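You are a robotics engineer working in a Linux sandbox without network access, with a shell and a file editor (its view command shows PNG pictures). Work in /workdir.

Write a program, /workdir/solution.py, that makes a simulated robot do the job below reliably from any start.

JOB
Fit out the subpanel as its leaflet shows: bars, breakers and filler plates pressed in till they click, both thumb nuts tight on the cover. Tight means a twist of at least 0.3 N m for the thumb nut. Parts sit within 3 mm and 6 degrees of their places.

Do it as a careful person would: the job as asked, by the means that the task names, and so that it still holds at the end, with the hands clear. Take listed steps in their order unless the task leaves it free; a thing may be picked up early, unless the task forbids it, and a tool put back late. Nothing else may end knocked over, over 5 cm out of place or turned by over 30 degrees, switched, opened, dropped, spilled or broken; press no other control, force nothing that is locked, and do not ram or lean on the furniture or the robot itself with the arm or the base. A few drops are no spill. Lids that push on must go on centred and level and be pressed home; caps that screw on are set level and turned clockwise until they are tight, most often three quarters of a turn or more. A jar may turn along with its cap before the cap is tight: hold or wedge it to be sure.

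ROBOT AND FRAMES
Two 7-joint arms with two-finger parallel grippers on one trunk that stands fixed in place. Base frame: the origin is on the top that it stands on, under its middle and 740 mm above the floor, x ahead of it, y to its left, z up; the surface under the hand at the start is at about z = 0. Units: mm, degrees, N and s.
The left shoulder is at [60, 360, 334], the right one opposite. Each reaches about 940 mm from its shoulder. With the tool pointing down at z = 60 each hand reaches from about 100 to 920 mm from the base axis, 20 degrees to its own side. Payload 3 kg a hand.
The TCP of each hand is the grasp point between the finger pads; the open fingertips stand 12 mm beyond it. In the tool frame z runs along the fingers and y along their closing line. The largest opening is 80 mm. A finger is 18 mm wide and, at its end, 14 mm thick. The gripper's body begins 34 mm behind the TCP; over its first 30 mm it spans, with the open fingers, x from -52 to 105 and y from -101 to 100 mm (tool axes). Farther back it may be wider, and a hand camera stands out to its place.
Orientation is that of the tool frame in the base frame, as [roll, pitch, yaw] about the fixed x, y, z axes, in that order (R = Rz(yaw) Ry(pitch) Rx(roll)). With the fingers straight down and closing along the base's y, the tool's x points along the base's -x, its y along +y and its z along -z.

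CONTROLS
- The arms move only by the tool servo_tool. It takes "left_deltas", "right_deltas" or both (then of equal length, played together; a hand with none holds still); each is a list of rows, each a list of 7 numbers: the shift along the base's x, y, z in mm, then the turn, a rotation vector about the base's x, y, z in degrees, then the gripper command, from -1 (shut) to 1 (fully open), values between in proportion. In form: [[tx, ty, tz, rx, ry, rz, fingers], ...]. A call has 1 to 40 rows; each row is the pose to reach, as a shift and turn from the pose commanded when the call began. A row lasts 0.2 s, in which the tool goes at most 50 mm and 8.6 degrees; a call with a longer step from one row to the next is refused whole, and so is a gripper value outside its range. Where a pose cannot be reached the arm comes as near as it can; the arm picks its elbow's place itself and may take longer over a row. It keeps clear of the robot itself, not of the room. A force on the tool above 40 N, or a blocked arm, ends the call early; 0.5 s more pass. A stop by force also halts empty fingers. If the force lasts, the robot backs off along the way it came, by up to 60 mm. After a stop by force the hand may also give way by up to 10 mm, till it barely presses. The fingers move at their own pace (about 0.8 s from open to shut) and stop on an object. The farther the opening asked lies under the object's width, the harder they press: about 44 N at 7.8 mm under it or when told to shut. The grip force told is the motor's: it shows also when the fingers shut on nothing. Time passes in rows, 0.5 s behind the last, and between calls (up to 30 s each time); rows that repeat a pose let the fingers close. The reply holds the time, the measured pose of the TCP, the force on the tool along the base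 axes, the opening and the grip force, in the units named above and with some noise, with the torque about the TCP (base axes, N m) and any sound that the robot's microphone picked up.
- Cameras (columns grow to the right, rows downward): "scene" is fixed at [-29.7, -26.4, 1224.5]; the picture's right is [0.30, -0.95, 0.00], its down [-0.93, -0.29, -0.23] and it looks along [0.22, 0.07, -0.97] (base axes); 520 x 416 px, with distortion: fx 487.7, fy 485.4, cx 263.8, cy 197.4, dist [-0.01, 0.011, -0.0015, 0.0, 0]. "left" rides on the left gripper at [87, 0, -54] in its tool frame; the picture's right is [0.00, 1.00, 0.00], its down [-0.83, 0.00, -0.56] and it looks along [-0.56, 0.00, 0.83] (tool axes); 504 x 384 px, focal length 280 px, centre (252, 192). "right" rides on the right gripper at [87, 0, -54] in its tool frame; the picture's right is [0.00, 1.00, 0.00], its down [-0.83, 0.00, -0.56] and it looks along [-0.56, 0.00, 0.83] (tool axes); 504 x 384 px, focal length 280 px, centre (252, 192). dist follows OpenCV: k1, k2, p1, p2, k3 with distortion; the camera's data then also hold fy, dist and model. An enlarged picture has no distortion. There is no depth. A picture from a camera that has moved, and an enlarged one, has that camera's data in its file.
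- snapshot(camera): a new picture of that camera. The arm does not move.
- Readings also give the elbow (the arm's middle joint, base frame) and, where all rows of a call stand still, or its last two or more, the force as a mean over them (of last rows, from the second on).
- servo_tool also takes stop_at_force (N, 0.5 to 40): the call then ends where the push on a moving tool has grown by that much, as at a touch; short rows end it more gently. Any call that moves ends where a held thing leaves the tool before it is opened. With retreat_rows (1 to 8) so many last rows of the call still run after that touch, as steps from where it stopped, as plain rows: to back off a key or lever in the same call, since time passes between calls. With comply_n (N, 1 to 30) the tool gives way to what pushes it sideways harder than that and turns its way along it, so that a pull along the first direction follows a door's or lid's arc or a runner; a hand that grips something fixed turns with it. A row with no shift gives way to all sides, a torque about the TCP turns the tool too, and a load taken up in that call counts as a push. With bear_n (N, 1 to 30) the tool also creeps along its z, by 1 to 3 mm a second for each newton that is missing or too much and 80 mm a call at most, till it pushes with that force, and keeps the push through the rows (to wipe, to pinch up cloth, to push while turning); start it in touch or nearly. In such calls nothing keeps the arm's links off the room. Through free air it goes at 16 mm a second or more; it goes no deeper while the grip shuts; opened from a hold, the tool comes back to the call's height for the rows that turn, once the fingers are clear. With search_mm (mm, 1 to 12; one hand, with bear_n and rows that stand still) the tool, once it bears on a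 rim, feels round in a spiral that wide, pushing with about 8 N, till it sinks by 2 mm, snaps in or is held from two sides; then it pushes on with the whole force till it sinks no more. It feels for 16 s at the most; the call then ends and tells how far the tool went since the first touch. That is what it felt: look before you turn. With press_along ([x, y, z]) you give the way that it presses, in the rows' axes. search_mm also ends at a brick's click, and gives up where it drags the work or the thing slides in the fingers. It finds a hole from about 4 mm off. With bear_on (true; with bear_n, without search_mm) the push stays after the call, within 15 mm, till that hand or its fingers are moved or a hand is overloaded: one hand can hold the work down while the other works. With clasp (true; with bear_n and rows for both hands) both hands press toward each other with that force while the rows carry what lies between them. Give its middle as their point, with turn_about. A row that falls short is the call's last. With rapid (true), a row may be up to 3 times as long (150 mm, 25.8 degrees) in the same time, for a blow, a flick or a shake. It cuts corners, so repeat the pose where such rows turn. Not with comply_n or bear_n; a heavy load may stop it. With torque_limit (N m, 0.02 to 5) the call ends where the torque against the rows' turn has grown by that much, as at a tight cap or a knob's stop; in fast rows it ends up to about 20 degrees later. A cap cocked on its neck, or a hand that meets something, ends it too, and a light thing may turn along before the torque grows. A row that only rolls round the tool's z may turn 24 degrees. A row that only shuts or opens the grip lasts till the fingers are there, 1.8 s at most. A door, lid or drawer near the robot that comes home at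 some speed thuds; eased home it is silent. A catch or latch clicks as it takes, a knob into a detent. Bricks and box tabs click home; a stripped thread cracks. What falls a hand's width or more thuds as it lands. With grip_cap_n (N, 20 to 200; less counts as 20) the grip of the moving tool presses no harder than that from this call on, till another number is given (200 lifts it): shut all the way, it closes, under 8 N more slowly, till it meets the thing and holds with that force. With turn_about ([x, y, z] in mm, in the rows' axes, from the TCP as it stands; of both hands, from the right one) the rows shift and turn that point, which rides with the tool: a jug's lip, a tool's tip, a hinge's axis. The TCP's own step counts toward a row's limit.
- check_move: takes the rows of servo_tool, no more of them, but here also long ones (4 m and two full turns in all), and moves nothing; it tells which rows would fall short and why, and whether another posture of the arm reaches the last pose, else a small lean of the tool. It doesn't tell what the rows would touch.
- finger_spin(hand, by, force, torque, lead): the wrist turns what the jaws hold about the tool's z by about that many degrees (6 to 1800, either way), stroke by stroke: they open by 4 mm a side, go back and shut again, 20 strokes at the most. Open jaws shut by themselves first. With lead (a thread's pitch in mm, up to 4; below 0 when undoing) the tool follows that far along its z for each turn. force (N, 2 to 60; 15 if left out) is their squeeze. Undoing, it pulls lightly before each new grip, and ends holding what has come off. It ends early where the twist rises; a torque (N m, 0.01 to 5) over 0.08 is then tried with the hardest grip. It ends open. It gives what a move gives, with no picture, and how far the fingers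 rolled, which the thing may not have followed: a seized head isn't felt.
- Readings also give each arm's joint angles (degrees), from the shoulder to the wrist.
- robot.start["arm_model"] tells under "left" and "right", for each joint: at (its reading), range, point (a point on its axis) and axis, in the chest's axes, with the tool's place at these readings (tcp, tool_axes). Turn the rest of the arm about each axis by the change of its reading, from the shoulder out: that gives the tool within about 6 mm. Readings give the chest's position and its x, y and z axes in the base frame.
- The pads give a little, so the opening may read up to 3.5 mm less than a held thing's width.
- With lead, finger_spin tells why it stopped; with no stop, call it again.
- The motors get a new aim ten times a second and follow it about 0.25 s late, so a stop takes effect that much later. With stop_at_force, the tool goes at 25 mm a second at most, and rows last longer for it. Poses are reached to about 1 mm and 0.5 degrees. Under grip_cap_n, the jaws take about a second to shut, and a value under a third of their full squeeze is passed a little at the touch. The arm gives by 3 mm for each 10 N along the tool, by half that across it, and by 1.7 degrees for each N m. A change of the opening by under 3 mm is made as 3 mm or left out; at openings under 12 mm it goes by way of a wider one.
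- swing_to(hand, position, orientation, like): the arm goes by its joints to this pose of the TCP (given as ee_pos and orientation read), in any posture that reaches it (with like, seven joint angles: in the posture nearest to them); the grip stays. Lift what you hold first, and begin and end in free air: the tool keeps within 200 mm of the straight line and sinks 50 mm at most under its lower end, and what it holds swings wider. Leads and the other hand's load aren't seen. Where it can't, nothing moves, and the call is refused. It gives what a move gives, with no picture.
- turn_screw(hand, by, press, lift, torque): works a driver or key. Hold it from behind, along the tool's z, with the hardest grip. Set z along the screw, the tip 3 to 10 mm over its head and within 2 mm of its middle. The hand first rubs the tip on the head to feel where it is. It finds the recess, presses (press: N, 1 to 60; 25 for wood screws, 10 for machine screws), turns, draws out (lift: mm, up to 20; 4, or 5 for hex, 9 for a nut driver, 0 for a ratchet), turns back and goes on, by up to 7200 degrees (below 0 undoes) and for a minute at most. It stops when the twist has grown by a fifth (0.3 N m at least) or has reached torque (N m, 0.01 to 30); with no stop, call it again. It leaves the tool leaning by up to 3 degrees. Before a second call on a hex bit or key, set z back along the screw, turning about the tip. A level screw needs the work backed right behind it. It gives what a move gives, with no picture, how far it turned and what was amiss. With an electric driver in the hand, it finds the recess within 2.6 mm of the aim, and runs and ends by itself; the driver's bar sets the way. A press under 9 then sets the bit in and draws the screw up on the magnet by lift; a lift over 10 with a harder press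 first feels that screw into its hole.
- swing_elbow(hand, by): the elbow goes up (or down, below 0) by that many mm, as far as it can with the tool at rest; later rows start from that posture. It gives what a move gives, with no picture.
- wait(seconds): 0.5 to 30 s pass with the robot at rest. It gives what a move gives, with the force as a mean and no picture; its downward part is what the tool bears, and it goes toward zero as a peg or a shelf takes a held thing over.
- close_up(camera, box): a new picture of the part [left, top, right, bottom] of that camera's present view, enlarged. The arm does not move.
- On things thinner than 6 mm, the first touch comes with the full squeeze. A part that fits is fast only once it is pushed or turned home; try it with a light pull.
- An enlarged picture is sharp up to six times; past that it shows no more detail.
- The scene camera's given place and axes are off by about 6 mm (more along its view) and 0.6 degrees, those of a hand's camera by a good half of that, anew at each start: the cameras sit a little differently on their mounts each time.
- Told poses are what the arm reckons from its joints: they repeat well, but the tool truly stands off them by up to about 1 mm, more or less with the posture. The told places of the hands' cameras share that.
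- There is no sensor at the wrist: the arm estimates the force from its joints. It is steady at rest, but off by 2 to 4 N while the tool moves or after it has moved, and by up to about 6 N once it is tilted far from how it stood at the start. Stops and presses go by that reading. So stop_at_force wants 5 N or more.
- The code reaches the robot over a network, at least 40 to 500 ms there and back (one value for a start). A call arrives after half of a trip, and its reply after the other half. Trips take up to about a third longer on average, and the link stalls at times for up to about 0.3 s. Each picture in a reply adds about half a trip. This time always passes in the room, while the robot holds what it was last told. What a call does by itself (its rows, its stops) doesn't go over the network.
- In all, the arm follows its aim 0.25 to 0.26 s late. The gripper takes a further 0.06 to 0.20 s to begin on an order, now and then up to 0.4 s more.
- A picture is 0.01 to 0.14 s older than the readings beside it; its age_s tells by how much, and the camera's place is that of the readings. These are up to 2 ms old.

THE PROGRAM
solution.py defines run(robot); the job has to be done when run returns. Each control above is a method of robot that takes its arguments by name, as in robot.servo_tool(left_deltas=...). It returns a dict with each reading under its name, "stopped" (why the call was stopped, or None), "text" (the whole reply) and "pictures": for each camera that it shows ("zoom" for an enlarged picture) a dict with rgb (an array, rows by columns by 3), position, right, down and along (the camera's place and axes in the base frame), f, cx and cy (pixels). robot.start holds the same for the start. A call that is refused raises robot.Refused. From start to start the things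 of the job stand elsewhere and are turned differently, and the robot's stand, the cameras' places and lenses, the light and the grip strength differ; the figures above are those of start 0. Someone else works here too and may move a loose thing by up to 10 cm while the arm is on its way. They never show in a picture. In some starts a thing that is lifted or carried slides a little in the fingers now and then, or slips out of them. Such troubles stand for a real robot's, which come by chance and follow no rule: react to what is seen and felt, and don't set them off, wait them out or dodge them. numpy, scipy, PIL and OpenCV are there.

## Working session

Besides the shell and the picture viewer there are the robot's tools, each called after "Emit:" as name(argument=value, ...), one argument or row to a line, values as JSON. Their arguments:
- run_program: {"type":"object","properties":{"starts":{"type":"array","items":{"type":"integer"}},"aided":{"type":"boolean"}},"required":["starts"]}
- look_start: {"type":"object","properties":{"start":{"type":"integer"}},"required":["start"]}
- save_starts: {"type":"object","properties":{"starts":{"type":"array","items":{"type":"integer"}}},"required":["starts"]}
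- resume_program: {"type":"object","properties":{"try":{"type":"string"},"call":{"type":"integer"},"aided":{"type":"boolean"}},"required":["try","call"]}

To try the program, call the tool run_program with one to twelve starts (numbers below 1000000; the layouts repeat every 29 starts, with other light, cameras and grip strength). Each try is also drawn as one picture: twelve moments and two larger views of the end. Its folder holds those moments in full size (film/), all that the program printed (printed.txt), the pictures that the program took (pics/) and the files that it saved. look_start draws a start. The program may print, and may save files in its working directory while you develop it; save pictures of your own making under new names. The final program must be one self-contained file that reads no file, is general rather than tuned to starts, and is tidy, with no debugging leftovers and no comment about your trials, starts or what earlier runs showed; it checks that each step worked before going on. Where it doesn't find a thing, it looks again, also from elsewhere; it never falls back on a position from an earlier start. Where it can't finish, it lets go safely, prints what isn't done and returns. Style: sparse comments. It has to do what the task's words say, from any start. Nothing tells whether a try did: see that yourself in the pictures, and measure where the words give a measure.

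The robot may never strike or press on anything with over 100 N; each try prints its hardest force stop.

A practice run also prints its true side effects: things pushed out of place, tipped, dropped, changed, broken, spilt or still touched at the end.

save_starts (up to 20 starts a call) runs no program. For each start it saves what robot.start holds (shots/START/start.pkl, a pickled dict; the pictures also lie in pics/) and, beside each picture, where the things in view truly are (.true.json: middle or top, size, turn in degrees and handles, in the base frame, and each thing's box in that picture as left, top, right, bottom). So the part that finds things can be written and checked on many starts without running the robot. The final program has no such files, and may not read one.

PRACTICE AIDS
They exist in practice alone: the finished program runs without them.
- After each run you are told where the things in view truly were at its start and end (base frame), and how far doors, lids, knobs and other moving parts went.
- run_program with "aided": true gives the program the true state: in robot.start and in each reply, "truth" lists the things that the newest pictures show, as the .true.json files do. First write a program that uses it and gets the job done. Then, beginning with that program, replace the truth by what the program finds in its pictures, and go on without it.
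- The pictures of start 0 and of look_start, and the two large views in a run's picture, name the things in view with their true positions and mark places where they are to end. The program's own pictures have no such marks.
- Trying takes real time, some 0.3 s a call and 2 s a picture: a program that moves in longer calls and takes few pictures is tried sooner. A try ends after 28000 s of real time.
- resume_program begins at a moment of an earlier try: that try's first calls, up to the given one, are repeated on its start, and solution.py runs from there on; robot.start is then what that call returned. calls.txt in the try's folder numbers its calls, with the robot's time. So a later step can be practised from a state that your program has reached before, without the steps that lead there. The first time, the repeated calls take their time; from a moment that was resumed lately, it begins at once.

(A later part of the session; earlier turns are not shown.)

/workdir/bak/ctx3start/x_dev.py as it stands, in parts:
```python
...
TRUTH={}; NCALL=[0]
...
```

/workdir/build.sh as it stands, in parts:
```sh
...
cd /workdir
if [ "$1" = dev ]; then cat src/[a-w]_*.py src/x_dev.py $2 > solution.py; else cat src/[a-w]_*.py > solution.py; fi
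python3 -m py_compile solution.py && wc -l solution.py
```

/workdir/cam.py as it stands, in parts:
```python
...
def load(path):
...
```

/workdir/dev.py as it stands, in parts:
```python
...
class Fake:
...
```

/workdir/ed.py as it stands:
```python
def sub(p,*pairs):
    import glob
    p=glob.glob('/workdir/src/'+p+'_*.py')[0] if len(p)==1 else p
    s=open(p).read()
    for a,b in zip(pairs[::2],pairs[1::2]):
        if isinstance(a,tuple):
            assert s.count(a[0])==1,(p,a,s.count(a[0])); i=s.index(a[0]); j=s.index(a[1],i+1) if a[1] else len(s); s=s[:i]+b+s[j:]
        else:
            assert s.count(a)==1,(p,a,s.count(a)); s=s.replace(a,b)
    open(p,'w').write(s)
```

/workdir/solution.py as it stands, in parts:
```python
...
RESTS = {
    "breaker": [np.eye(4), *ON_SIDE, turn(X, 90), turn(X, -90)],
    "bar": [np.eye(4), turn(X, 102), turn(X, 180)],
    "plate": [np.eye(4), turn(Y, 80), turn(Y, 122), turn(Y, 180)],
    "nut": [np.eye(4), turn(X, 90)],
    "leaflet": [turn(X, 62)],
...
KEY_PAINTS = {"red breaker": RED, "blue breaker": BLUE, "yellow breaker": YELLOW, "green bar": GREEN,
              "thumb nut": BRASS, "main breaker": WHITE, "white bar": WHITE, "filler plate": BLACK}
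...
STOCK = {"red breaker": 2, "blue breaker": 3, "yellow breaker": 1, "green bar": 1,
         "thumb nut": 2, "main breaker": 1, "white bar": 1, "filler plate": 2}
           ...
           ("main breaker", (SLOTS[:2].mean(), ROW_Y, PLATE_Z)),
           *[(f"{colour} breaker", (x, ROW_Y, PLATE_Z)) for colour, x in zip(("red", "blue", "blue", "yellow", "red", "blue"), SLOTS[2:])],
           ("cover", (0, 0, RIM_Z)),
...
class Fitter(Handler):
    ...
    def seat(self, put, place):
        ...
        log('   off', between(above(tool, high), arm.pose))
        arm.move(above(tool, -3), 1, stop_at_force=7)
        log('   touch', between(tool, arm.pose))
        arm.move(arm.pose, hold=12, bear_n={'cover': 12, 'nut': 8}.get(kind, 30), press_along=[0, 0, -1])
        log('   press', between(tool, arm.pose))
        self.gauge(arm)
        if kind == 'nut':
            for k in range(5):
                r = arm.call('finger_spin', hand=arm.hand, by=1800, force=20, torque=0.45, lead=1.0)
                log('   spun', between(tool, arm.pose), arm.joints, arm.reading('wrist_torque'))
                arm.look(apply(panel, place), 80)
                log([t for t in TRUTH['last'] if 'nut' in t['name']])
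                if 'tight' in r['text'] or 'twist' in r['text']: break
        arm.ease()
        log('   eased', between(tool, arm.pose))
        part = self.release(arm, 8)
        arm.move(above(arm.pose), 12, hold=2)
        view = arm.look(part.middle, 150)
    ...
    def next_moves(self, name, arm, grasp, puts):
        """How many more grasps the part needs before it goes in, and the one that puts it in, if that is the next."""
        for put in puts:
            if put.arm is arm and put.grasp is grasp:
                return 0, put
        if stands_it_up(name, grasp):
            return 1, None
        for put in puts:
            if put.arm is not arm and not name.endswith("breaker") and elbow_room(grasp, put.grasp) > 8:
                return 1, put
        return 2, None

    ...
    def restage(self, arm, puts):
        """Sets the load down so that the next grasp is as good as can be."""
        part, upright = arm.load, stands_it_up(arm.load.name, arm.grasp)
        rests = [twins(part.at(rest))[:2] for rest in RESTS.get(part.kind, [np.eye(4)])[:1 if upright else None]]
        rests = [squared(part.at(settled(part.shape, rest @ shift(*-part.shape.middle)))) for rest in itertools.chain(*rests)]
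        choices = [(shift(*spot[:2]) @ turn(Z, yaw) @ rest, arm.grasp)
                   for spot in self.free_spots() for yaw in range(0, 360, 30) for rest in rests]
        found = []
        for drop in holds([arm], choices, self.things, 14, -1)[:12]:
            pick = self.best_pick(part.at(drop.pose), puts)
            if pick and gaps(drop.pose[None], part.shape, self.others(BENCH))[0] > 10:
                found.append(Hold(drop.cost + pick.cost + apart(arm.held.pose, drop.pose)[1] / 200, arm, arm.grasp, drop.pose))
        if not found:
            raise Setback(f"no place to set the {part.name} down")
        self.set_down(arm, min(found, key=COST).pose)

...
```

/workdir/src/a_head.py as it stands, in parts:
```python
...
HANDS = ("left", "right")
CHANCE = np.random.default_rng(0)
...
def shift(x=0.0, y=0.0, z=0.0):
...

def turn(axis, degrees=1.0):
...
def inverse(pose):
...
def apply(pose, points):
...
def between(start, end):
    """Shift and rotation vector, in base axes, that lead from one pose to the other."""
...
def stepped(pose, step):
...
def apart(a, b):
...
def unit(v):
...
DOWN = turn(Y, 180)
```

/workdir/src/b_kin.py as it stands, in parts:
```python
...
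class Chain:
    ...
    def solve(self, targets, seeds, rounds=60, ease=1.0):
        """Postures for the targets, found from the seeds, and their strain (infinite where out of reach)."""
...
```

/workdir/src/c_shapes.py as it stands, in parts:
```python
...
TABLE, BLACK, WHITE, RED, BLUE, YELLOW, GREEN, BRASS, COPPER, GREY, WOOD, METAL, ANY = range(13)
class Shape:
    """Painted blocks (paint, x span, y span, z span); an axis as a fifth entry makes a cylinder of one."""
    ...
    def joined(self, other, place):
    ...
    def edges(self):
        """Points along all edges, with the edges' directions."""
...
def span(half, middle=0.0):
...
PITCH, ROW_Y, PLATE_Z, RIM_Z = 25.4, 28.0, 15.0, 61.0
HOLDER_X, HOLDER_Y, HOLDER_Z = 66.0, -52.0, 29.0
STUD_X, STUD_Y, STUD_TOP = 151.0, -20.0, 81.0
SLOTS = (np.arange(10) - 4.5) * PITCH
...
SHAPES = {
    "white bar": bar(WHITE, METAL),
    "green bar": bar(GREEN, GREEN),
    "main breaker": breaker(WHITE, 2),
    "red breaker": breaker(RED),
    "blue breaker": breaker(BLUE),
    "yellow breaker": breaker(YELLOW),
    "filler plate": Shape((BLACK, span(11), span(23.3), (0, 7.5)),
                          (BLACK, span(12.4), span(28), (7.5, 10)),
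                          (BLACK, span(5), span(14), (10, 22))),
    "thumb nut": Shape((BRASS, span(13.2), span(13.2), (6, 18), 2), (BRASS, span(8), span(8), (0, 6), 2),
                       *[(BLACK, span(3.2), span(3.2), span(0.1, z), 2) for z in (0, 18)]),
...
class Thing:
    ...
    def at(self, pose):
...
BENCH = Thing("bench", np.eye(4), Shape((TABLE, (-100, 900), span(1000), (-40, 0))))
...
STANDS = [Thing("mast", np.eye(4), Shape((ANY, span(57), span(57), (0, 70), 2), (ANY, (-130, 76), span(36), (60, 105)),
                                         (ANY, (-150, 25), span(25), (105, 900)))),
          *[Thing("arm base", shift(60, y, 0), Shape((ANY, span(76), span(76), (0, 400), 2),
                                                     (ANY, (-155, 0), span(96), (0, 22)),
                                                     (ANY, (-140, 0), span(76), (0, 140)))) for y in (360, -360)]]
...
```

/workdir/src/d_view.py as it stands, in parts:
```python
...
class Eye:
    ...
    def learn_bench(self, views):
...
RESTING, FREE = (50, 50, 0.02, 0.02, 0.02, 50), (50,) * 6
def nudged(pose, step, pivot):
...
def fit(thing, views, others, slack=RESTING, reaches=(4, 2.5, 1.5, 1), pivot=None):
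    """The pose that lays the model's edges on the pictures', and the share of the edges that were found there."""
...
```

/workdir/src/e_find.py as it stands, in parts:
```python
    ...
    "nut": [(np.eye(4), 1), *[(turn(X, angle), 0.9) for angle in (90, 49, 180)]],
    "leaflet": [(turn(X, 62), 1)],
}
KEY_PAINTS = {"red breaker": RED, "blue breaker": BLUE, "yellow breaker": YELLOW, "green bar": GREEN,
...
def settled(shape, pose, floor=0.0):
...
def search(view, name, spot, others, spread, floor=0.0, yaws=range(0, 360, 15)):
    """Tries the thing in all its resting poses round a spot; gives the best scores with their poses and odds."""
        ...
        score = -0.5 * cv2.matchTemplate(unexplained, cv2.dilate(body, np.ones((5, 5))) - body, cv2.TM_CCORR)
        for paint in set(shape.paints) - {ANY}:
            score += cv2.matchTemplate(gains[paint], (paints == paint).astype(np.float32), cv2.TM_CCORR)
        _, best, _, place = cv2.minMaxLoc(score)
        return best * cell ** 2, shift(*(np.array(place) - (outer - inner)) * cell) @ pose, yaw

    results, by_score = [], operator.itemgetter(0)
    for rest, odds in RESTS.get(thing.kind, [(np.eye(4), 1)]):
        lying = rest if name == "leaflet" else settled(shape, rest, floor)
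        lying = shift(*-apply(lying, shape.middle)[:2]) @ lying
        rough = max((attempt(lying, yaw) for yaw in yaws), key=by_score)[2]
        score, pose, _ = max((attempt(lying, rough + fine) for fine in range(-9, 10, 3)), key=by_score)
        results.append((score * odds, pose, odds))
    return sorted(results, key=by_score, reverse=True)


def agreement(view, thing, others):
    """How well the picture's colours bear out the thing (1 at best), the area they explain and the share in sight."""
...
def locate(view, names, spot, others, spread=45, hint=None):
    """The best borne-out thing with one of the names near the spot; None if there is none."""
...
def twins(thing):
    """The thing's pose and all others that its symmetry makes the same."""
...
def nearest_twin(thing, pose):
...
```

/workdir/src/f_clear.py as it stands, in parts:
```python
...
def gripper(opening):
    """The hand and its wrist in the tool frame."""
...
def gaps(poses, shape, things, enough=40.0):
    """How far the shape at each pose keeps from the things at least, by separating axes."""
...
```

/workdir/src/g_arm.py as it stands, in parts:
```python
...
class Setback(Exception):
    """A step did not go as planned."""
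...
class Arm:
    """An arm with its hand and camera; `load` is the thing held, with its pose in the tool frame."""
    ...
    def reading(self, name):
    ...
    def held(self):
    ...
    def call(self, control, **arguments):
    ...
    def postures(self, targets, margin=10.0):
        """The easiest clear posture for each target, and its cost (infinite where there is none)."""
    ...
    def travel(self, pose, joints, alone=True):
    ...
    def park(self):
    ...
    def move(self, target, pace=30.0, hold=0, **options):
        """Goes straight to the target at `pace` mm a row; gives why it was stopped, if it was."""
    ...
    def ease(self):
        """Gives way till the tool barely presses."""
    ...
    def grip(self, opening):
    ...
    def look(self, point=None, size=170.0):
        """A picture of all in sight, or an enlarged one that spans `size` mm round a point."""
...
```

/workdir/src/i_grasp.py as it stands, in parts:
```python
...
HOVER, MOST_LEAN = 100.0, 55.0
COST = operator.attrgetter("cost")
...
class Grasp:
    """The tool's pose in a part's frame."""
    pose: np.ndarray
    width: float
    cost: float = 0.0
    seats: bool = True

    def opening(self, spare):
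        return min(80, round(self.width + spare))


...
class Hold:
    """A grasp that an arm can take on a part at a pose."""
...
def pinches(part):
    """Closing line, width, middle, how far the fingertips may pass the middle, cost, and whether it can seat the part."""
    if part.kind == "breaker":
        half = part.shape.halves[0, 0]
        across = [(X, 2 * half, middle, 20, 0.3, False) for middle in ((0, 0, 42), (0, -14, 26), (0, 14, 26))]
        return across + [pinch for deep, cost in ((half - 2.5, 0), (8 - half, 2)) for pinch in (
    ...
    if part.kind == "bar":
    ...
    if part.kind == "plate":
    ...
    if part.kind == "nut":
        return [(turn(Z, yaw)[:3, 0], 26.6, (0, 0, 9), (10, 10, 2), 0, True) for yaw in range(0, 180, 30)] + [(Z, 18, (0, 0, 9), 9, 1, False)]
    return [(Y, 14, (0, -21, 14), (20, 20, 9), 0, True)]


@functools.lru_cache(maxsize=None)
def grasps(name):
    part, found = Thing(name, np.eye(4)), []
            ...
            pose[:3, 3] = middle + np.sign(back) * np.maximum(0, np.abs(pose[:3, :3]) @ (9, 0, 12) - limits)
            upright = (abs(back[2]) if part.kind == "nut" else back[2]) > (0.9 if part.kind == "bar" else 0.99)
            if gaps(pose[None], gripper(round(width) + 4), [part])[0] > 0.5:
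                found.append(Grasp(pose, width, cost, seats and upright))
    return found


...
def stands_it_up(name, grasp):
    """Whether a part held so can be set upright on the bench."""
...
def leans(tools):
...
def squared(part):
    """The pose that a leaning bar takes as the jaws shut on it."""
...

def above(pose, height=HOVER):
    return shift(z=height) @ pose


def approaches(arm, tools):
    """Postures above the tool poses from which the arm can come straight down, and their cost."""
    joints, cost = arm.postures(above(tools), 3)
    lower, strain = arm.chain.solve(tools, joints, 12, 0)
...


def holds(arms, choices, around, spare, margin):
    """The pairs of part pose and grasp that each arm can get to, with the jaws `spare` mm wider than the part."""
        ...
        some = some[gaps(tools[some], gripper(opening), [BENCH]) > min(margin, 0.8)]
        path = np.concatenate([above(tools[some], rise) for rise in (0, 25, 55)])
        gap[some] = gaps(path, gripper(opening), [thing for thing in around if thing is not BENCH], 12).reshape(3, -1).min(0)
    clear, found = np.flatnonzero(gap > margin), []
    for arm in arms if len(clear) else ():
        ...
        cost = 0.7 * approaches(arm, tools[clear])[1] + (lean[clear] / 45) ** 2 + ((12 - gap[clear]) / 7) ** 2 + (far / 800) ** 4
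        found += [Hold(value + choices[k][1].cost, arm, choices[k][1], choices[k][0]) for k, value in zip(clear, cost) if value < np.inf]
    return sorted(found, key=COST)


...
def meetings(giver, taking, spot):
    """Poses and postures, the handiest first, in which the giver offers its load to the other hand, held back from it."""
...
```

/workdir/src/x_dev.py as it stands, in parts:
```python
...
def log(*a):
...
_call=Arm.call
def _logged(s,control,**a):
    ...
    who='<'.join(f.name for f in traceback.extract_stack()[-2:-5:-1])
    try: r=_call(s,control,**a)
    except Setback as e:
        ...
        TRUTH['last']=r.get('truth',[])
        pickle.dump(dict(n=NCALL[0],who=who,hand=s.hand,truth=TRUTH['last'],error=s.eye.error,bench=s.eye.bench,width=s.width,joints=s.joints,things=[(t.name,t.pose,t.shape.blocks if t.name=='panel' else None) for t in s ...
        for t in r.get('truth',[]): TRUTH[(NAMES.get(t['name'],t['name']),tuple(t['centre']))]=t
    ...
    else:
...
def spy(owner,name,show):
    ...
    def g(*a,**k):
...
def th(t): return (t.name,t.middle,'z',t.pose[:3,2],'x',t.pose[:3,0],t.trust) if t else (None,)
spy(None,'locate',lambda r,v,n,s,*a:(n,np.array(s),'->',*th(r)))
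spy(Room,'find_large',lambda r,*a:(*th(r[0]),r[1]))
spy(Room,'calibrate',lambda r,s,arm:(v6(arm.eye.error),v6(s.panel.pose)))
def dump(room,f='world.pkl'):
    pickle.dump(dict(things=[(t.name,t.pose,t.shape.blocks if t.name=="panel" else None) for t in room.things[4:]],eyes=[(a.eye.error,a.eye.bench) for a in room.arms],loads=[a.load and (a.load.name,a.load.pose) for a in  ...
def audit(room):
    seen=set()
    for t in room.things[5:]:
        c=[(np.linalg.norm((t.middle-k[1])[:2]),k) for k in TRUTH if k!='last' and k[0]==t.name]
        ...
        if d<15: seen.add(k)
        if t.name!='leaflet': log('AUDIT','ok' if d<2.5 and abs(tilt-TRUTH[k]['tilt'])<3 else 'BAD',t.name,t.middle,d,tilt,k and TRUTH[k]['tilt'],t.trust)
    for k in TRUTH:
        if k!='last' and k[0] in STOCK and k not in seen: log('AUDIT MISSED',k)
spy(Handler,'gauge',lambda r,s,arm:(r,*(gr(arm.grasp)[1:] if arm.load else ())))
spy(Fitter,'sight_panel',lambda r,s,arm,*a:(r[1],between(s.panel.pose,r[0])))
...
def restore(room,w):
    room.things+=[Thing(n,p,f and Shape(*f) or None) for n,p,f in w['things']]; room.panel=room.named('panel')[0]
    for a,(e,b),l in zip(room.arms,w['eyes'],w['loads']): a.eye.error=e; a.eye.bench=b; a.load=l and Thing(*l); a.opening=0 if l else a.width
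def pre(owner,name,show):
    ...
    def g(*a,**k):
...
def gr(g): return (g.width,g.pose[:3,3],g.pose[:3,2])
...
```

```bash
cd /workdir && python3 - <<'E'
from ed import sub
sub('a','import contextlib\n','import collections\nimport contextlib\n')
sub('a',('def unit(v)','DOWN = '),'''def unit(v):
    v = np.asarray(v, float)
    return v / (np.linalg.norm(v, axis=-1, keepdims=True) + 1e-12)


def above(pose, height):
    return shift(z=height) @ pose


''')
sub('c','''STANDS = [Thing("mast",''','''STANDS = [Thing("back of the bench", shift(750) @ turn(Y, 28), Shape((ANY, (0, 150), span(1000), (0, 300)))),
          Thing("mast",''')
sub('g',"""self.parked, self.refused = np.array([-55.0, -15, 0, 125, 0, 70, 0]), []""",
"""self.parked = np.array([-55.0, -15, 0, 125, 0, 70, 0])
        self.refused, self.failed, self.clicked = [], [], False""",
"""        self.readings.update(reply)
        return reply
""","""        self.readings.update(reply)
        self.clicked |= bool(re.search("heard:.*(snap|click)", reply["text"]))
        if "left the tool" in (reply["stopped"] or ""):
            self.readings.update(self.robot.wait(seconds=1.5))
        return reply
""",
("    def move(self","    def ease"),'''    def move(self, target, pace=30.0, hold=0, **options):
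        """Goes straight to the target at `pace` mm a row; gives why it did not get there, if it did not."""
        step = between(self.pose, target)
        count = min(40 - hold, int(max(np.linalg.norm(step[:3]) / pace, np.linalg.norm(step[3:]) / min(8.0, pace / 2))) + 1)
        rows = [[*(step * min(1.0, k / count)).tolist(), self.opening / 40 - 1] for k in range(1, count + hold + 1)]
        stopped = self.call("servo_tool", **{f"{self.hand}_deltas": rows}, **options)["stopped"]
        return stopped or ("fell short" if max(apart(self.pose, target)) > 3 else None)

    def feel(self, target, pace=5.0, force=10.0, hold=0):
        """Goes slowly to the target, or till the tool touches something."""
        return self.move(target, pace, hold, stop_at_force=force)

    @contextlib.contextmanager
    def dip(self):
        """However the work inside ends, the hand then rises to where it was."""
        height = self.pose[2, 3]
        try:
            yield
        finally:
            for _ in range(3):
                if self.pose[2, 3] < height - 4:
                    self.move(above(self.pose, height - self.pose[2, 3]), 12, hold=1)

''')
sub('a','import operator\n','import operator\nimport re\n')
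E
cat > src/h_room.py <<'E'


# ---------------------------------------------------------------- taking stock

TRUST = operator.attrgetter("trust")
LOOKOUTS = [(520, 330), (220, 330), (220, 60), (520, 60), (540, -200), (220, -200), (220, -450), (540, -450)]
FAR_LOOKOUTS = [(380, -560), (380, -320), (100, -150), (380, -70), (680, -300), (400, 200), (100, 150), (600, 520), (280, 600)]
TILTING = (50, 50, 1, 1, 1, 50)


class Room:
    """What is known of the bench and the things on it, and the looking that keeps it so."""

    def __init__(self, robot, names):
        self.things, readings = [BENCH, *STANDS], dict(robot.start)
        self.arms = self.left, self.right = [Arm(robot, hand, readings, self.things) for hand in HANDS]
        self.left.other, self.right.other = self.right, self.left
        self.wanted, self.panel = collections.Counter(names), None
        self.doubts = []

    def others(self, *but):
        return [thing for thing in self.things if thing not in but]

    def named(self, *names):
        return [thing for thing in self.things if thing.name in names]

    def missing(self):
        return self.wanted - collections.Counter(thing.name for thing in self.things + [arm.load for arm in self.arms if arm.load])

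    def forget(self, part):
        self.things.remove(part)
        self.doubts.append(part.middle)

    def face(self, point, distance, **ways):
        """Looks at the point with the nearer arm, or else with the other; None if neither can."""
        for arm in self.arms if point[1] > 60 else self.arms[::-1]:
            with contextlib.suppress(Setback):
                arm.face(np.array(point, float), distance, **ways)
                return arm

    def best_fit(self, name, poses, views, slack=RESTING):
        """The best fit of a large thing to the views, with how well they bear it out as its trust."""
        found = []
        for pose in poses:
            thing = Thing(name, pose)
            thing.pose, share = fit(thing, views, self.things, slack, (20, 14, 10, 6, 4, 3))
            thing.trust = share * max(agreement(view, thing, self.things)[0] for view in views)
            found.append(thing)
        return max(found, key=TRUST)

    def find_large(self, name, views, spot, spread, slack=RESTING, **options):
        rough = [Thing(name, search(view, name, spot, self.things, spread, **options)[0][1]) for view in views]
        poses = [search(view, name, thing.middle, self.things, 60, **options)[0][1] for view, thing in zip(views, rough)]
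        return self.best_fit(name, poses, views, slack)

    def find_panel(self):
        views = []
        for x, near, far in ((340, -40, 300), (480, 60, 200), (220, 100, 140), (400, -300, 500)):
            for arm, y in ((self.left, far), (self.right, near)):
                arm.face((x, y, 0), 520, yaws=(0, -30, 30), leans=(10,))
                views.append(arm.look())
                arm.eye.learn_bench([view for view in views if view.eye is arm.eye])
            self.panel = self.find_large("panel", views[-2:], (x, (near + far) / 2), 330, yaws=range(0, 360, 12))
            if self.panel.trust > 0.15:
                self.things.append(self.panel)
                return
        raise Setback("the subpanel was not found")

    def find_leaflet(self):
        x, y, _ = self.panel.middle
        views = [arm.look() for side in (-30, 90) if (arm := self.face((x + 330, y + side, 100), 470, yaws=(0, -30, 30), leans=(25, 12)))]
        poses = [shift(x + back, y + side) @ turn(Z, -90) @ turn(X, 62) for back in range(190, 330, 40) for side in range(-80, 201, 40)]
        leaflet = self.best_fit("leaflet", poses, views)
        self.things.append(leaflet)
        return leaflet, views

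    def calibrate(self, arm):
        views = []
        for yaw, lean, distance, along in ((90, 6, 440, 80), (90, 34, 190, -30), (0, 34, 430, -80), (0, 6, 200, 0),
                                           (-90, 6, 440, -80), (-90, 34, 190, 30), (-180, 15, 400, 80), (-180, 20, 200, 0)):
            yaw = yaw if arm is self.left else -yaw
            with contextlib.suppress(Setback):
                arm.face(apply(self.panel.pose, (along, 0, 40)), distance, yaws=(yaw, yaw - 20, yaw + 20), leans=(lean,))
                views += [arm.look(apply(self.panel.pose, (x, 0, 30)), 200) for x in (-70, 70)]
        if len(views) < 8:
            raise Setback(f"the {arm.hand} camera cannot see the subpanel from enough sides")
        fits = [fit(self.panel.at(self.panel.pose @ shift(x)), views, [BENCH], reaches=(12, 8, 6)) for x in (0, -PITCH, PITCH)]
        self.panel.pose = max(fits, key=operator.itemgetter(1))[0]
        calibrate(self.panel, views)

    def find_cover(self):
        for spot in (*self.doubts, (350, 500), (350, 350), (300, 680), (400, 150), (400, -100), (400, -350)):
            arm = self.face((*spot[:2], 0), 500)
            if not arm:
                continue
            view = arm.look()
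            floors = (14, 45, 75) if np.linalg.norm(spot[:2] - self.panel.middle[:2]) < 200 else (14,)
            cover = max((self.find_large("cover", [view], spot, 330, TILTING, floor=floor) for floor in floors), key=TRUST)
            if cover.trust > 0.15:
                sides = ((-90, -60, -120, -30, -150), (90, 60, 120, 30, 150))
                views = [view] + [arm.look(cover.middle, 400) for yaws in sides if (arm := self.face(cover.middle, 380, yaws=yaws, leans=(25,)))]
                cover.pose, share = fit(cover, views, self.things, FREE, (20, 14, 10, 6, 4, 2, 1))
                if share > 0.35:
                    self.things.append(cover)
                    if not self.named("rest"):
                        self.things.append(self.find_large("rest", views, cover.middle, 150))
                    return

    def take_stock(self, spot, height=450.0):
        """Checks the known parts round a spot, and enlarges each patch there that may be another one."""
        arm = self.face((*spot[:2], 0), height)
        if not arm:
            return
        wide, names = arm.look(), [name for name in KEY_PAINTS if self.wanted[name]]

        def steep(point):
            return np.linalg.norm((point - wide.pose[:3, 3])[:2]) < 0.75 * wide.pose[2, 3]

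        for part in self.named(*names):
            match, _, sight = agreement(wide, part, self.others(part))
            if steep(part.middle) and sight > 0.8 and match < 0.6:
                self.things.remove(part)
                self.things += filter(None, [locate(arm.look(part.middle), [part.name], part.middle, self.things, hint=part.pose)])
        for paint in dict.fromkeys(KEY_PAINTS[name] for name in names):
            for patch in spots(wide, paint, self.things)[:8]:
                if steep(patch) and all(thing.distance(patch) > 4 for thing in self.things):
                    alike = [name for name in names if KEY_PAINTS[name] == paint]
                    self.things += filter(None, [locate(arm.look(patch), alike, patch, self.things)])
        for name in names:
            for spare in sorted(self.named(name), key=TRUST, reverse=True)[self.wanted[name]:]:
                self.things.remove(spare)

    def get_bearings(self):
        self.find_panel()
        leaflet, views = self.find_leaflet()
        for arm in self.arms[::-1]:
            self.calibrate(arm)
        leaflet.pose = fit(leaflet, views, self.others(leaflet), reaches=(10, 6, 3))[0]
        self.find_cover()
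        for spot in LOOKOUTS:
            self.take_stock(spot)
        self.search_on(FAR_LOOKOUTS)

    def search_on(self, lookouts, height=380.0):
        for spot in lookouts:
            if self.missing().keys() - {"cover"}:
                self.take_stock(spot, height)

    def account(self, name):
        """Looks again wherever something went amiss, and all over if no part of this name is known."""
        if self.missing()["cover"] and (self.doubts or name == "cover"):
            self.find_cover()
        doubts, self.doubts = self.doubts, []
        for spot in doubts:
            self.take_stock(spot, 340)
        self.search_on([spot + 110 * way for spot in doubts for way in (X, Y, -X, -Y)])
        if not self.named(name):
            self.search_on(np.array(LOOKOUTS + FAR_LOOKOUTS) + CHANCE.uniform(-60, 60, 2))
        if not self.named(name):
            raise Setback(f"no {name} was found")
E
python3 - <<'E'
import sys; sys.path.insert(0,'/workdir')
from ed import sub
sub('e','''    "leaflet": [(turn(X, 62), 1)],
''','','''rest if name == "leaflet" else settled(shape, rest, floor)''','settled(shape, rest, floor)')
sub('i',('def above(pose','def approaches'),'''def standoff(tools):
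    """Where a leaning tool comes down, before it goes in sideways."""
    poses = np.array(tools)
    poses[..., :2, 3] -= 7 * poses[..., :2, 2]
    return poses


''',
'arm.postures(above(tools), 3)','arm.postures(above(standoff(tools), HOVER), 3)',
'''        path = np.concatenate([above(tools[some], rise) for rise in (0, 25, 55)])
        gap[some] = gaps(path, gripper(opening), [thing for thing in around if thing is not BENCH], 12).reshape(3, -1).min(0)
''','''        path = np.concatenate([tools[some], *[above(standoff(tools[some]), rise) for rise in (0, 25, 55)]])
        gap[some] = gaps(path, gripper(opening), [thing for thing in around if thing is not BENCH], 12).reshape(4, -1).min(0)
''',
'''        found += [Hold(''','''        for tool in arm.failed:
            cost += 3 * np.exp(-np.sum(((tools[clear] - tool) / (0.6, 0.6, 0.6, 25)) ** 2, (1, 2)))
        found += [Hold(''',
('''        return [(turn(Z, yaw)[:3, 0], 26.6''','''    return [(Y, 14'''),'''        return [(turn(Z, yaw)[:3, 0], 26.6, (0, 0, 12), (11, 11, deep), cost, True)
                for yaw in range(0, 180, 30) for deep, cost in ((8, 0), (3.5, 1))]
''',
('''            upright = (abs(back''','''    return found'''),'''            if gaps(pose[None], gripper(round(width) + 4), [part])[0] > 0.5:
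                found.append(Grasp(pose, width, cost, seats and from_above(part, pose)))
''',
'''@functools.lru_cache(maxsize=None)
def grasps(name):''','''def from_above(part, grasp_pose):
    """Whether the tool stands straight enough on the part, and reaches far enough down it, to put it in."""
    lean, height = {"bar": (20, 18), "breaker": (8, 67), "plate": (8, 27), "nut": (4, 25), "cover": (25, 32)}[part.kind]
    return leans(grasp_pose[None])[0] < lean and grasp_pose[2, 3] < height


@functools.lru_cache(maxsize=None)
def grasps(name):''',
'''    seats: bool = True

''','''    seats: bool = False

''',
'''@functools.lru_cache(maxsize=None)
def elbow_room''','''def presses(part):
    """Ways to set the fingertips on top of a part, as grasps."""
    pose = squared(part)
    points = apply(pose, part.shape.edges[0])
    top = apply(inverse(pose), points[points[:, 2] > points[:, 2].max() - 1.5])
    size, middle = np.ptp(top, axis=0), apply(pose, (top.min(0) + top.max(0)) / 2)
    along = pose[:3, size.argmax()]
    found = []
    for yaw, lean in itertools.product(range(0, 360, 30), (0, -20, 20, -40, 40)):
        tool = shift(*middle) @ turn(Z, np.degrees(np.arctan2(along[1], along[0])) + 90 + yaw) @ turn(Y, lean) @ DOWN
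        spread = 0 if yaw % 180 else np.clip(size.max() - 45, 0, 50)
        found.append(Grasp(inverse(pose) @ tool @ shift(-9 * np.sign(-tool[2, 0].round(3)), 0, -12), spread, (not spread) + abs(lean) / 20))
    return found


def best_drag(arms, part, around):
    """A press on a part that cannot be grasped where it lies, and a pose to slide it to where it can."""
    pose, pivot, solid = squared(part), shift(*part.middle), [thing for thing in around if thing is not BENCH]
    starts = holds(arms, [(pose, press) for press in presses(part)], around, 0, 2.5)[:10]
    steps = np.array([[*far * turn(Z, way)[:3, 0], 0, 0, yaw] for way in range(0, 360, 30)
                      for far in (15, 35, 60, 100, 150, 210) for yaw in range(-90, 91, 30)])
    paths = np.array([[nudged(pose, share * step, pivot) for share in np.linspace(0.1, 1, 10)] for step in steps])
    least = min(4, gaps(pose[None], part.shape, solid)[0] - 1)
    clear = np.flatnonzero(gaps(paths.reshape(-1, 4, 4), part.shape, solid, 5).reshape(len(paths), -1).min(1) > least)
    upright = [grasp for grasp in grasps(part.name) if leans((pose @ grasp.pose)[None])[0] < 7]
    tools = np.array([path[-1] @ grasp.pose for path in paths[clear] for grasp in upright]).reshape(-1, 4, 4)
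    room = gaps(tools, gripper(60), solid, 15).reshape(len(clear), len(upright))
    effort = np.linalg.norm(steps[clear] / (12, 12, 1, 1, 1, 10), axis=1) - room.max(1, initial=-99)
    for k in np.argsort(effort)[:120] if starts else ():
        path = paths[clear[k]]
        if not holds(arms, [(path[-1], grasp) for grasp, gap in zip(upright, room[k]) if gap > 4], around, 16, 4):
            continue
        for start in starts:
            tools = path @ start.grasp.pose
            if gaps(tools, gripper(start.grasp.opening(0)), solid, 5).min() > 2.5:
                joints, strain = start.arm.chain.solve(tools, approaches(start.arm, (pose @ start.grasp.pose)[None])[0], 30, 0)
                if np.isfinite(strain).all() and start.arm.room(joints, working=True).min() > 8:
                    return start, path[-1]


@functools.lru_cache(maxsize=None)
def elbow_room''')
E
cat > src/j_hands.py <<'E'


# ---------------------------------------------------------------- handling parts

class Handler(Room):
    """Picks parts up, passes them from hand to hand, slides them and sets them down."""

    def hover(self, arm, tool):
        joints, cost = approaches(arm, tool[None])
        if np.isinf(cost[0]):
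            raise Setback(f"the {arm.hand} arm cannot reach there")
        pose = above(standoff(tool), HOVER)
        if max(apart(arm.pose, pose)) > 12 or arm.move(pose, 10, hold=1):
            arm.travel(pose, joints[0])

    @contextlib.contextmanager
    def working(self, arm, tool):
        """Brings the hand above a tool pose, and back up afterwards; a pose that fails is liked less from then on."""
        try:
            self.hover(arm, tool)
            with arm.dip():
                yield
        except Setback:
            arm.failed.append(tool)
            raise

    def confirm(self, arm, part):
        """Looks at a loose part again and notes its pose; forgets the part if it is gone."""
        view, before = arm.look(part.middle, 2 * part.shape.radius + 50), part.pose
        if part.kind == "cover":
            pose, share = fit(part, [view], self.others(part), reaches=(6, 4, 2.5, 1.5, 1))
            found = share > 0.4 and part.at(pose)
        else:
            found = locate(view, [part.name], part.middle, self.others(part), 30, part.pose)
        if not found:
            self.forget(part)
            raise Setback(f"the {part.name} is not where it was")
        part.pose, part.trust = nearest_twin(found, before), found.trust
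        if max(apart(before, part.pose)) > 8:
            raise Setback(f"the {part.name} lies differently")

    def check_load(self, arm):
        if arm.load and arm.width < 4:
            part, arm.load = arm.held, None
            self.doubts.append(part.middle)
            raise Setback(f"the {part.name} slipped out of the fingers")

    def gauge(self, arm):
        """Measures how the load sits in the fingers; tells whether it could."""
        self.check_load(arm)
        view = arm.look(arm.held.middle, 1.6 * arm.load.shape.radius + 30)
        tool, trials = view.fingers.pose, []
        for sink, pitch, x in ((0, 0, 0), *itertools.product((8, 0), (0, -10, 10, -20, 20), (0,)), (0, 0, -5), (0, 0, 5), (-7, 0, 0)):
            guess = arm.load.at(above(tool, -sink) @ shift(x) @ turn(Y, pitch) @ arm.load.pose)
            trials.append(fit(guess, [view], self.things, (20, 0.5, 20, 0.3, 20, 0.1), (4, 3, 2, 1.2, 0.8), tool))
            if trials[0][1] > 0.8:
                break
        pose, share = max(trials, key=operator.itemgetter(1))
        if share > 0.55:
            arm.load.pose = inverse(tool) @ pose
        pose = inverse(arm.load.pose)
        arm.grasp = Grasp(pose, arm.grasp.width, 0, arm.grasp.seats and from_above(arm.load, pose))
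        return share > 0.55

    def seize(self, arm, part, grasp):
        """Shuts the jaws and makes the part the arm's load, if it is then felt and seen between them."""
        opening = arm.opening
        arm.grip(0)
        arm.load, arm.grasp = part.at(inverse(grasp.pose)), grasp
        if not (grasp.width - 6 < arm.width < grasp.width + 4 and self.gauge(arm)):
            arm.load = None
            arm.grip(opening)
        return bool(arm.load)

    def release(self, arm, spare=14):
        part, arm.load = arm.held, None
        arm.grip(arm.width + spare)
        return part

    def pick(self, hold, part):
        arm, grasp = hold.arm, hold.grasp
        with self.working(arm, hold.pose @ grasp.pose):
            arm.grip(80)
            self.confirm(arm, part)
            tool = squared(part) @ grasp.pose
            arm.grip(grasp.opening(16))
            stopped = arm.feel(above(standoff(tool), 60)) or arm.feel(standoff(tool), 4, hold=1)
            if not stopped and max(apart(arm.pose, tool)) > 0.5:
                arm.feel(tool, 2)
            if stopped or not self.seize(arm, part, grasp):
                self.doubts.append(part.middle)
                raise Setback(f"the {part.name} was missed")
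            self.things.remove(part)
        self.gauge(arm)

    def drag(self, part, press, pose):
        arm = press.arm
        with self.working(arm, press.pose @ press.grasp.pose):
            arm.grip(80)
            self.confirm(arm, part)
            tool = squared(part) @ press.grasp.pose
            arm.grip(press.grasp.width)
            if arm.feel(above(tool, 8)) or not arm.feel(above(tool, -6), 1.5, 7):
                self.doubts.append(part.middle)
                raise Setback(f"the {part.name} was missed")
            arm.move(above(pose @ press.grasp.pose, arm.pose[2, 3] - tool[2, 3]), 6, bear_n=10, press_along=[0, 0, -1])
            part.pose = above(arm.pose, tool[2, 3] - arm.pose[2, 3]) @ inverse(tool) @ part.pose
        arm.grip(80)
        self.confirm(arm, part)

    def free_spots(self):
        """Places on the bench in front of both arms, those with the most room round them first."""
        grid = np.array(list(itertools.product(range(240, 601, 20), range(-380, 401, 20), [12.0])))
        room = np.min([thing.distance(grid) for thing in self.others(BENCH)], 0)
        merit = np.minimum(room, 110) - np.linalg.norm(grid[:, :2] - (420, -120), axis=1) / 12
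        found = []
        for spot in grid[np.argsort(-merit)][:300]:
            if all(np.linalg.norm(spot - other) > 90 for other in found):
                found.append(spot)
        return found[:4]

    def hand_over(self, giver, grasp):
        taker = giver.other
        for offer, wait in itertools.islice(meetings(giver, grasp, (380, self.panel.middle[1] - 300)), 4):
            with contextlib.suppress(Setback):
                giver.travel(*offer)
                taker.travel(*wait, alone=False)
                break
            self.check_load(giver)
        else:
            raise Setback("the hands cannot meet")
        self.gauge(giver)
        taker.grip(80)
        part = giver.held
        view = taker.look(part.middle, 2 * part.shape.radius + 20)
        around = [Thing("hand", giver.pose, gripper(round(giver.width))), *self.things]
        pose, share = fit(part, [view], around, (3, 3, 0.1, 0.05, 0.05, 0.3), (5, 4, 2.5, 1.5, 1), part.pose @ grasp.pose)
        tool = (pose if share > 0.4 else part.pose) @ grasp.pose
        if elbow_room(giver.grasp, grasp) < 2:
            raise Setback(f"the {part.name} has slid in the fingers")
        taker.grip(grasp.opening(20))
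        stopped = taker.feel(tool @ shift(z=-40)) or taker.feel(tool, 3)
        if stopped or not self.seize(taker, part, grasp):
            taker.move(tool @ shift(z=-70), 10)
            raise Setback(f"the {part.name} was not passed over")
        self.release(giver)
        giver.move(giver.pose @ shift(z=-70), 12)
        self.gauge(taker)

    def set_down(self, arm, pose):
        with self.working(arm, pose @ inverse(arm.load.pose)):
            sure = self.gauge(arm)
            for height in (40, 12):
                if not arm.feel(above(pose @ inverse(arm.load.pose), height), hold=1):
                    sure = self.gauge(arm)
            arm.feel(above(pose @ inverse(arm.load.pose), -1.5), 1.5, 7)
            if sure and arm.held.pose[2, 3] > pose[2, 3] + 11:
                raise Setback("something lies where the part was to go")
            arm.ease()
            part = self.release(arm).at(pose)
            self.things.append(part)
            arm.move(standoff(arm.pose), 5)
        arm.grip(80)
        self.confirm(arm, part)
E
cat > src/k_job.py <<'E'


# ---------------------------------------------------------------- the job

# The leaflet's steps: each part, and where it goes in the subpanel's frame.
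STEPS = [("white bar", (-HOLDER_X, HOLDER_Y, HOLDER_Z)),
         ("green bar", (HOLDER_X, HOLDER_Y, HOLDER_Z)),
         ("main breaker", (SLOTS[:2].mean(), ROW_Y, PLATE_Z)),
         *[(f"{colour} breaker", (x, ROW_Y, PLATE_Z)) for colour, x in zip(("red", "blue", "blue", "yellow", "red", "blue"), SLOTS[2:])],
         ("cover", (0, 0, RIM_Z)),
         *[("thumb nut", (x, STUD_Y, RIM_Z + 3)) for x in (-STUD_X, STUD_X)],
         *[("filler plate", (x, ROW_Y, RIM_Z - 4.5)) for x in SLOTS[8:]]]
LEAD_IN = {"bar": 14, "breaker": 17, "cover": 28, "nut": 22, "plate": 12}
TIGHT, THREAD = 0.45, 1.0


class Fitter(Handler):
    def puts(self, part, place, choices):
        """The ways in which an arm can put the part in its place with one of these grasps."""
        seats = twins(part.at(self.panel.pose @ shift(*place)))
        return holds(self.arms, list(itertools.product(seats, choices)), self.things, 6, 0.2)

    def sight_panel(self, arm, place):
        """The subpanel's pose as this arm sees it from where it stands."""
        view = arm.look(apply(self.panel.pose, place), 200)
        pose, share = fit(self.panel, [view], self.others(self.panel) + [arm.held], (3, 3, 0.3, 0.02, 0.02, 0.3),
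                          (4, 3, 2, 1.2, 0.8), self.panel.pose @ shift(*place))
        return pose if share > 0.45 else self.panel.pose

    def aim(self, arm, target):
        """The tool pose that brings the load to the target, as it now sits in the fingers."""
        if not self.gauge(arm) or not arm.grasp.seats:
            arm.grasp.seats = False
            raise Setback(f"the {arm.load.name} has slid in the fingers")
        return target @ inverse(arm.load.pose)

    def press_home(self, arm, tool):
        arm.clicked = False
        arm.feel(above(tool, -3), 1, 7)
        if arm.pose[2, 3] > tool[2, 3] + 4:
            arm.move(arm.pose, hold=12, bear_n=20, search_mm=3, press_along=[0, 0, -1])
        if not arm.clicked and arm.pose[2, 3] < tool[2, 3] + 4:
            arm.move(arm.pose, hold=12, bear_n=30, press_along=[0, 0, -1])
            if not arm.clicked:
                arm.feel(above(arm.pose, -2), 0.5, 6, hold=2)
        arm.ease()
        if not arm.clicked:
            raise Setback(f"the {arm.load.name} did not click")

    def lay_on(self, arm, tool):
        arm.feel(above(tool, -3), 1, 7)
        if arm.pose[2, 3] > tool[2, 3] + 4:
            arm.move(arm.pose, hold=12, bear_n=12, search_mm=4, press_along=[0, 0, -1])
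        arm.ease()
        if arm.pose[2, 3] > tool[2, 3] + 4:
            raise Setback("the cover did not go over the studs")

    def screw_on(self, arm, tool):
        arm.feel(above(tool, 5), 0.5, 6)
        log('   touch', between(tool, arm.pose))
        self.gauge(arm)
        for k in range(2):
            arm.move(stepped(arm.pose, np.r_[0, 0, 0, -60 * Z]), 16, bear_n=5, turn_about=(arm.held.middle - arm.pose[:3, 3]).tolist())
            log('   turned', between(tool, arm.pose), arm.joints)
        self.gauge(arm)
        for k in range(5):
            r = arm.call('finger_spin', hand=arm.hand, by=1800, force=20, torque=TIGHT, lead=THREAD)
            log('   spun', between(tool, arm.pose), arm.joints, arm.reading('wrist_torque'))
            arm.look(tool[:3, 3], 80)
            log([t for t in TRUTH['last'] if 'nut' in t['name']])
            if 'tight' in r['text'] or 'twist' in r['text']: break

    def seat(self, put, place):
        arm, kind = put.arm, put.arm.load.kind
        with self.working(arm, put.pose @ inverse(arm.load.pose)):
            self.aim(arm, put.pose)
            panel = self.sight_panel(arm, place)
            target = panel @ inverse(self.panel.pose) @ put.pose
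            aside = shift(*3 * panel[:3, 0] * (kind in ("breaker", "plate")))
            for height in (75, LEAD_IN[kind] + 5):
                arm.feel(above(aside @ target @ inverse(arm.load.pose), height), hold=1)
            tool = self.aim(arm, target)
            arm.feel(above(tool, LEAD_IN[kind]), 2, 15, hold=2)
            if arm.pose[2, 3] > tool[2, 3] + LEAD_IN[kind] + 8:
                raise Setback(f"something is in the way of the {arm.load.name}")
            {"cover": self.lay_on, "nut": self.screw_on}.get(kind, self.press_home)(arm, tool)
            part = self.release(arm, 8)
            self.panel.shape = self.panel.shape.joined(part.shape, place)
            self.wanted[part.name] -= 1

    def next_moves(self, name, arm, grasp, puts):
        """How many more grasps the part needs before it goes in, and the one that puts it in, if that is the next."""
        for put in puts:
            if put.arm is arm and put.grasp is grasp:
                return 0, put
        if stands_it_up(name, grasp):
            return 1, None
        for least in (12, 7, 3) if not name.endswith("breaker") else ():
            for put in puts:
                if put.arm is not arm and elbow_room(grasp, put.grasp) > least:
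                    return 1.6 - least / 20, put
        return 2, None

    def best_pick(self, part, puts):
        picks = holds(self.arms, [(squared(part), grasp) for grasp in grasps(part.name)], self.others(part), 16, 2.5)
        for pick in picks if puts else ():
            moves, put = self.next_moves(part.name, pick.arm, pick.grasp, puts)
            pick.cost += 5 * moves + (put or puts[0]).cost
        return min(picks, key=COST, default=None)

    def restage(self, arm, puts):
        """Sets the load down so that the next grasp is as good as can be."""
        part, upright, spots = arm.load, stands_it_up(arm.load.name, arm.grasp), self.free_spots()
        rests = [rest for rest, _ in RESTS.get(part.kind, [(np.eye(4), 1)]) if np.abs(rest).max(0).min() > 0.97]
        found = []
        for rest in rests:
            poses = [squared(part.at(settled(part.shape, twin @ shift(*-part.shape.middle)))) for twin in twins(part.at(rest))[:2]]
            choices = [(shift(*spot[:2]) @ turn(Z, yaw) @ pose, arm.grasp) for spot in spots for yaw in range(0, 360, 30) for pose in poses]
            for drop in holds([arm], choices, self.things, 14, -1)[:10 if upright else 5]:
                pick = self.best_pick(part.at(drop.pose), puts)
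                if pick and gaps(drop.pose[None], part.shape, self.others(BENCH))[0] > 10:
                    found.append(Hold(drop.cost + pick.cost + apart(arm.held.pose, drop.pose)[1] / 200, arm, arm.grasp, drop.pose))
            if found and upright:
                break
        if not found:
            raise Setback(f"no place to set the {part.name} down")
        self.set_down(arm, min(found, key=COST).pose)

    def fetch(self, name, puts):
        """Picks up a part of this name, or else slides one to where it can be picked up, or else clears its neighbour away."""
        parts = self.named(name)
        picks = [(pick, part) for part in parts if (pick := self.best_pick(part, puts))]
        if picks:
            return self.pick(*min(picks, key=lambda choice: choice[0].cost))
        for part in parts:
            if way := best_drag(self.arms, part, self.others(part)):
                return self.drag(part, *way)
        for other in sorted(self.named(*KEY_PAINTS), key=lambda other: np.linalg.norm(other.middle - parts[0].middle))[:4]:
            if pick := self.best_pick(other, []):
                return self.pick(pick, other)
        raise Setback(f"no way to get hold of the {name}")

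    def advance(self, name, place):
        """Makes the next move toward putting a part in its place."""
        arm = next((arm for arm in self.arms if arm.load), None)
        if arm:
            self.check_load(arm)
            if arm.load.name != name:
                return self.restage(arm, [])
        choices = [grasp for grasp in grasps(name) + ([arm.grasp] if arm else []) if grasp.seats]
        puts = self.puts(Thing(name, np.eye(4)), place, choices)
        if not arm:
            self.account(name)
            return self.fetch(name, puts)
        moves, put = self.next_moves(name, arm, arm.grasp, puts)
        if not put or len(arm.failed) % 3 == 2:
            self.restage(arm, puts)
        elif moves:
            self.hand_over(arm, put.grasp)
        else:
            self.seat(put, place)

    def put_in(self, name, place):
        count, trouble = self.wanted[name], "it took too many moves"
        for arm in self.arms:
            arm.failed.clear()
        for _ in range(30):
            try:
                self.advance(name, place)
            except Setback as setback:
                trouble = setback
            if self.wanted[name] < count:
                return
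        raise Setback(trouble)

    def stand_back(self):
        for arm in self.arms:
            with contextlib.suppress(Setback):
                self.check_load(arm)
                if arm.load:
                    self.restage(arm, [])
        for arm in self.arms * 2:
            with contextlib.suppress(Setback):
                arm.park()


def run(robot):
    fitter, steps = Fitter(robot, [name for name, _ in STEPS]), list(STEPS)
    try:
        fitter.get_bearings()
        while steps:
            fitter.put_in(*steps[0])
            steps.pop(0)
    except Setback as setback:
        print(f"Stopped: {setback}. Not fitted: {', '.join(name for name, _ in steps)}.")
    else:
        print("The subpanel is fitted out.")
    fitter.stand_back()
E
```

```text
(no output)
```

```bash
cd /workdir && export OMP_NUM_THREADS=1 && python3 - <<'E'
from ed import sub
sub('x',"spy(Room,'find_large',lambda r,*a:(*th(r[0]),r[1]))","spy(Room,'best_fit',lambda r,*a:th(r))",
"""    try: r=_call(s,control,**a)""","""    try: r=_call(s,control,**a); NCALL[0]+='left the tool' in (r['stopped'] or '')""",
"s.things[4:]","s.things[5:]","room.things[4:]],eyes","room.things[5:]],wanted=room.wanted,eyes","for t in room.things[5:]:","for t in room.things[6:]:","k[0] in STOCK","k[0] in KEY_PAINTS",
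"spy(Handler,'gauge',lambda r,s,arm:(r,","""_fit=fit; SHARES=[]
def fit(*a,**k):
    r=_fit(*a,**k); SHARES.append(r[1]); return r
_gauge=Handler.gauge
def gauge(s,arm): SHARES.clear(); return _gauge(s,arm)
Handler.gauge=gauge
spy(Handler,'gauge',lambda r,s,arm:(r,SHARES[0],max(SHARES),""",
"    for a,(e,b),l in zip","    if 'wanted' in w: room.wanted=w['wanted']\n    for a,(e,b),l in zip",
"'ok' if d<2.5","'ok' if d<6")
open('src/x_dev.py','a').write('''pre(Handler,'drag',lambda s,p,h,q:(p.name,p.middle,h.arm.hand,h.cost,between(h.pose,q),*gr(h.grasp)))
pre(Room,'take_stock',lambda s,p,*a:(np.array(p[:2]),list(s.missing()) if len(s.missing())<3 else ''))
pre(Fitter,'put_in',lambda s,n,p:(n,'call',NCALL[0],'t',s.left.readings['t']))
_adv=Fitter.advance
def advance(s,*a):
    try: return _adv(s,*a)
    except Setback as e: log('SETBACK',NCALL[0],e); raise
    finally: dump(s,f'w{NCALL[0]}.pkl')
Fitter.advance=advance
_gb=Room.get_bearings
def get_bearings(s): _gb(s); audit(s) if TRUTH.get('last') else 0; dump(s)
Room.get_bearings=get_bearings
_run=run
def run(robot):
    try: _run(robot)
    except Exception: log('CRASH',traceback.format_exc()); print('CRASH')
    log('END cpu',time.process_time(),'calls',NCALL[0])
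''')
E
cat > tmp/t10.py <<'E'
from ds import *
for px,py in itertools.product((275,325),(0,100,200)):
    room=Fitter(Fake(0),[n for n,_ in STEPS])
    room.panel=Thing('panel',shift(px,py)@turn(Z,-90)); room.things+=[room.panel,Thing('leaflet',shift(px+235,py+60)@turn(Z,-90)@turn(X,62))]
    out=[]
    for n,p in STEPS:
        P=room.puts(Thing(n,np.eye(4)),p,[g for g in grasps(n) if g.seats])
        out.append(n[:1]+n.split()[-1][:3]+':'+'/'.join(f"{min([q.cost for q in P if q.arm is a],default=np.inf):.1f}" for a in room.arms))
        room.panel.shape=room.panel.shape.joined(SHAPES[n],p)
    print(px,py,*out)
print({n:(len(grasps(n)),sum(g.seats for g in grasps(n))) for n,_ in STEPS})
E
time python3 tmp/t10.py
```

```text
275 0 wbar:3.6/3.0 gbar:3.0/3.6 mbre:1.3/0.4 rbre:2.4/1.7 bbre:2.3/1.8 bbre:2.1/2.0 ybre:2.0/2.1 rbre:1.8/2.3 bbre:1.7/2.4 ccov:2.7/2.7 tnut:inf/1.7 tnut:1.7/inf fpla:1.9/2.8 fpla:1.9/2.9
275 100 wbar:inf/3.0 gbar:3.4/3.0 mbre:inf/0.6 rbre:inf/1.9 bbre:inf/1.8 bbre:2.7/1.8 ybre:2.7/1.7 rbre:2.4/1.7 bbre:2.3/1.8 ccov:3.4/2.4 tnut:inf/2.1 tnut:1.8/2.5 fpla:2.2/2.1 fpla:2.1/2.3
275 200 wbar:inf/3.3 gbar:4.5/2.9 mbre:inf/1.0 rbre:inf/2.1 bbre:inf/2.0 bbre:inf/2.0 ybre:inf/1.9 rbre:inf/1.9 bbre:inf/1.8 ccov:inf/2.6 tnut:inf/inf tnut:2.5/1.8 fpla:2.9/1.9 fpla:2.8/1.9
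325 0 wbar:3.4/2.9 gbar:2.9/3.4 mbre:1.0/0.4 rbre:2.2/1.7 bbre:2.0/1.7 bbre:1.9/1.8 ybre:1.8/1.9 rbre:1.7/2.0 bbre:1.7/2.2 ccov:2.5/2.5 tnut:inf/1.7 tnut:1.7/inf fpla:1.9/2.4 fpla:1.9/2.6
325 100 wbar:4.5/3.0 gbar:3.2/2.9 mbre:inf/0.6 rbre:2.7/1.9 bbre:2.8/1.8 bbre:2.4/1.8 ybre:2.3/1.8 rbre:2.2/1.7 bbre:2.0/1.7 ccov:3.1/2.5 tnut:inf/2.0 tnut:1.7/2.3 fpla:2.0/1.9 fpla:1.9/2.0
325 200 wbar:inf/3.3 gbar:3.9/2.9 mbre:inf/0.9 rbre:inf/2.1 bbre:inf/2.1 bbre:inf/2.0 ybre:inf/1.9 rbre:2.7/1.9 bbre:2.8/1.8 ccov:inf/2.6 tnut:inf/inf tnut:2.2/1.7 fpla:2.5/1.9 fpla:2.4/1.9
{'white bar': (412, np.int64(30)), 'green bar': (412, np.int64(30)), 'main breaker': (268, np.int64(2)), 'red breaker': (280, np.int64(2)), 'blue breaker': (280, np.int64(2)), 'yellow breaker': (280, np.int64(2)), 'cover': (12, np.int64(6)), 'thumb nut': (576, np.int64(24)), 'filler plate': (98, np.int64(4))}
real	0m44.536s
user	0m42.815s
sys	0m1.499s
```

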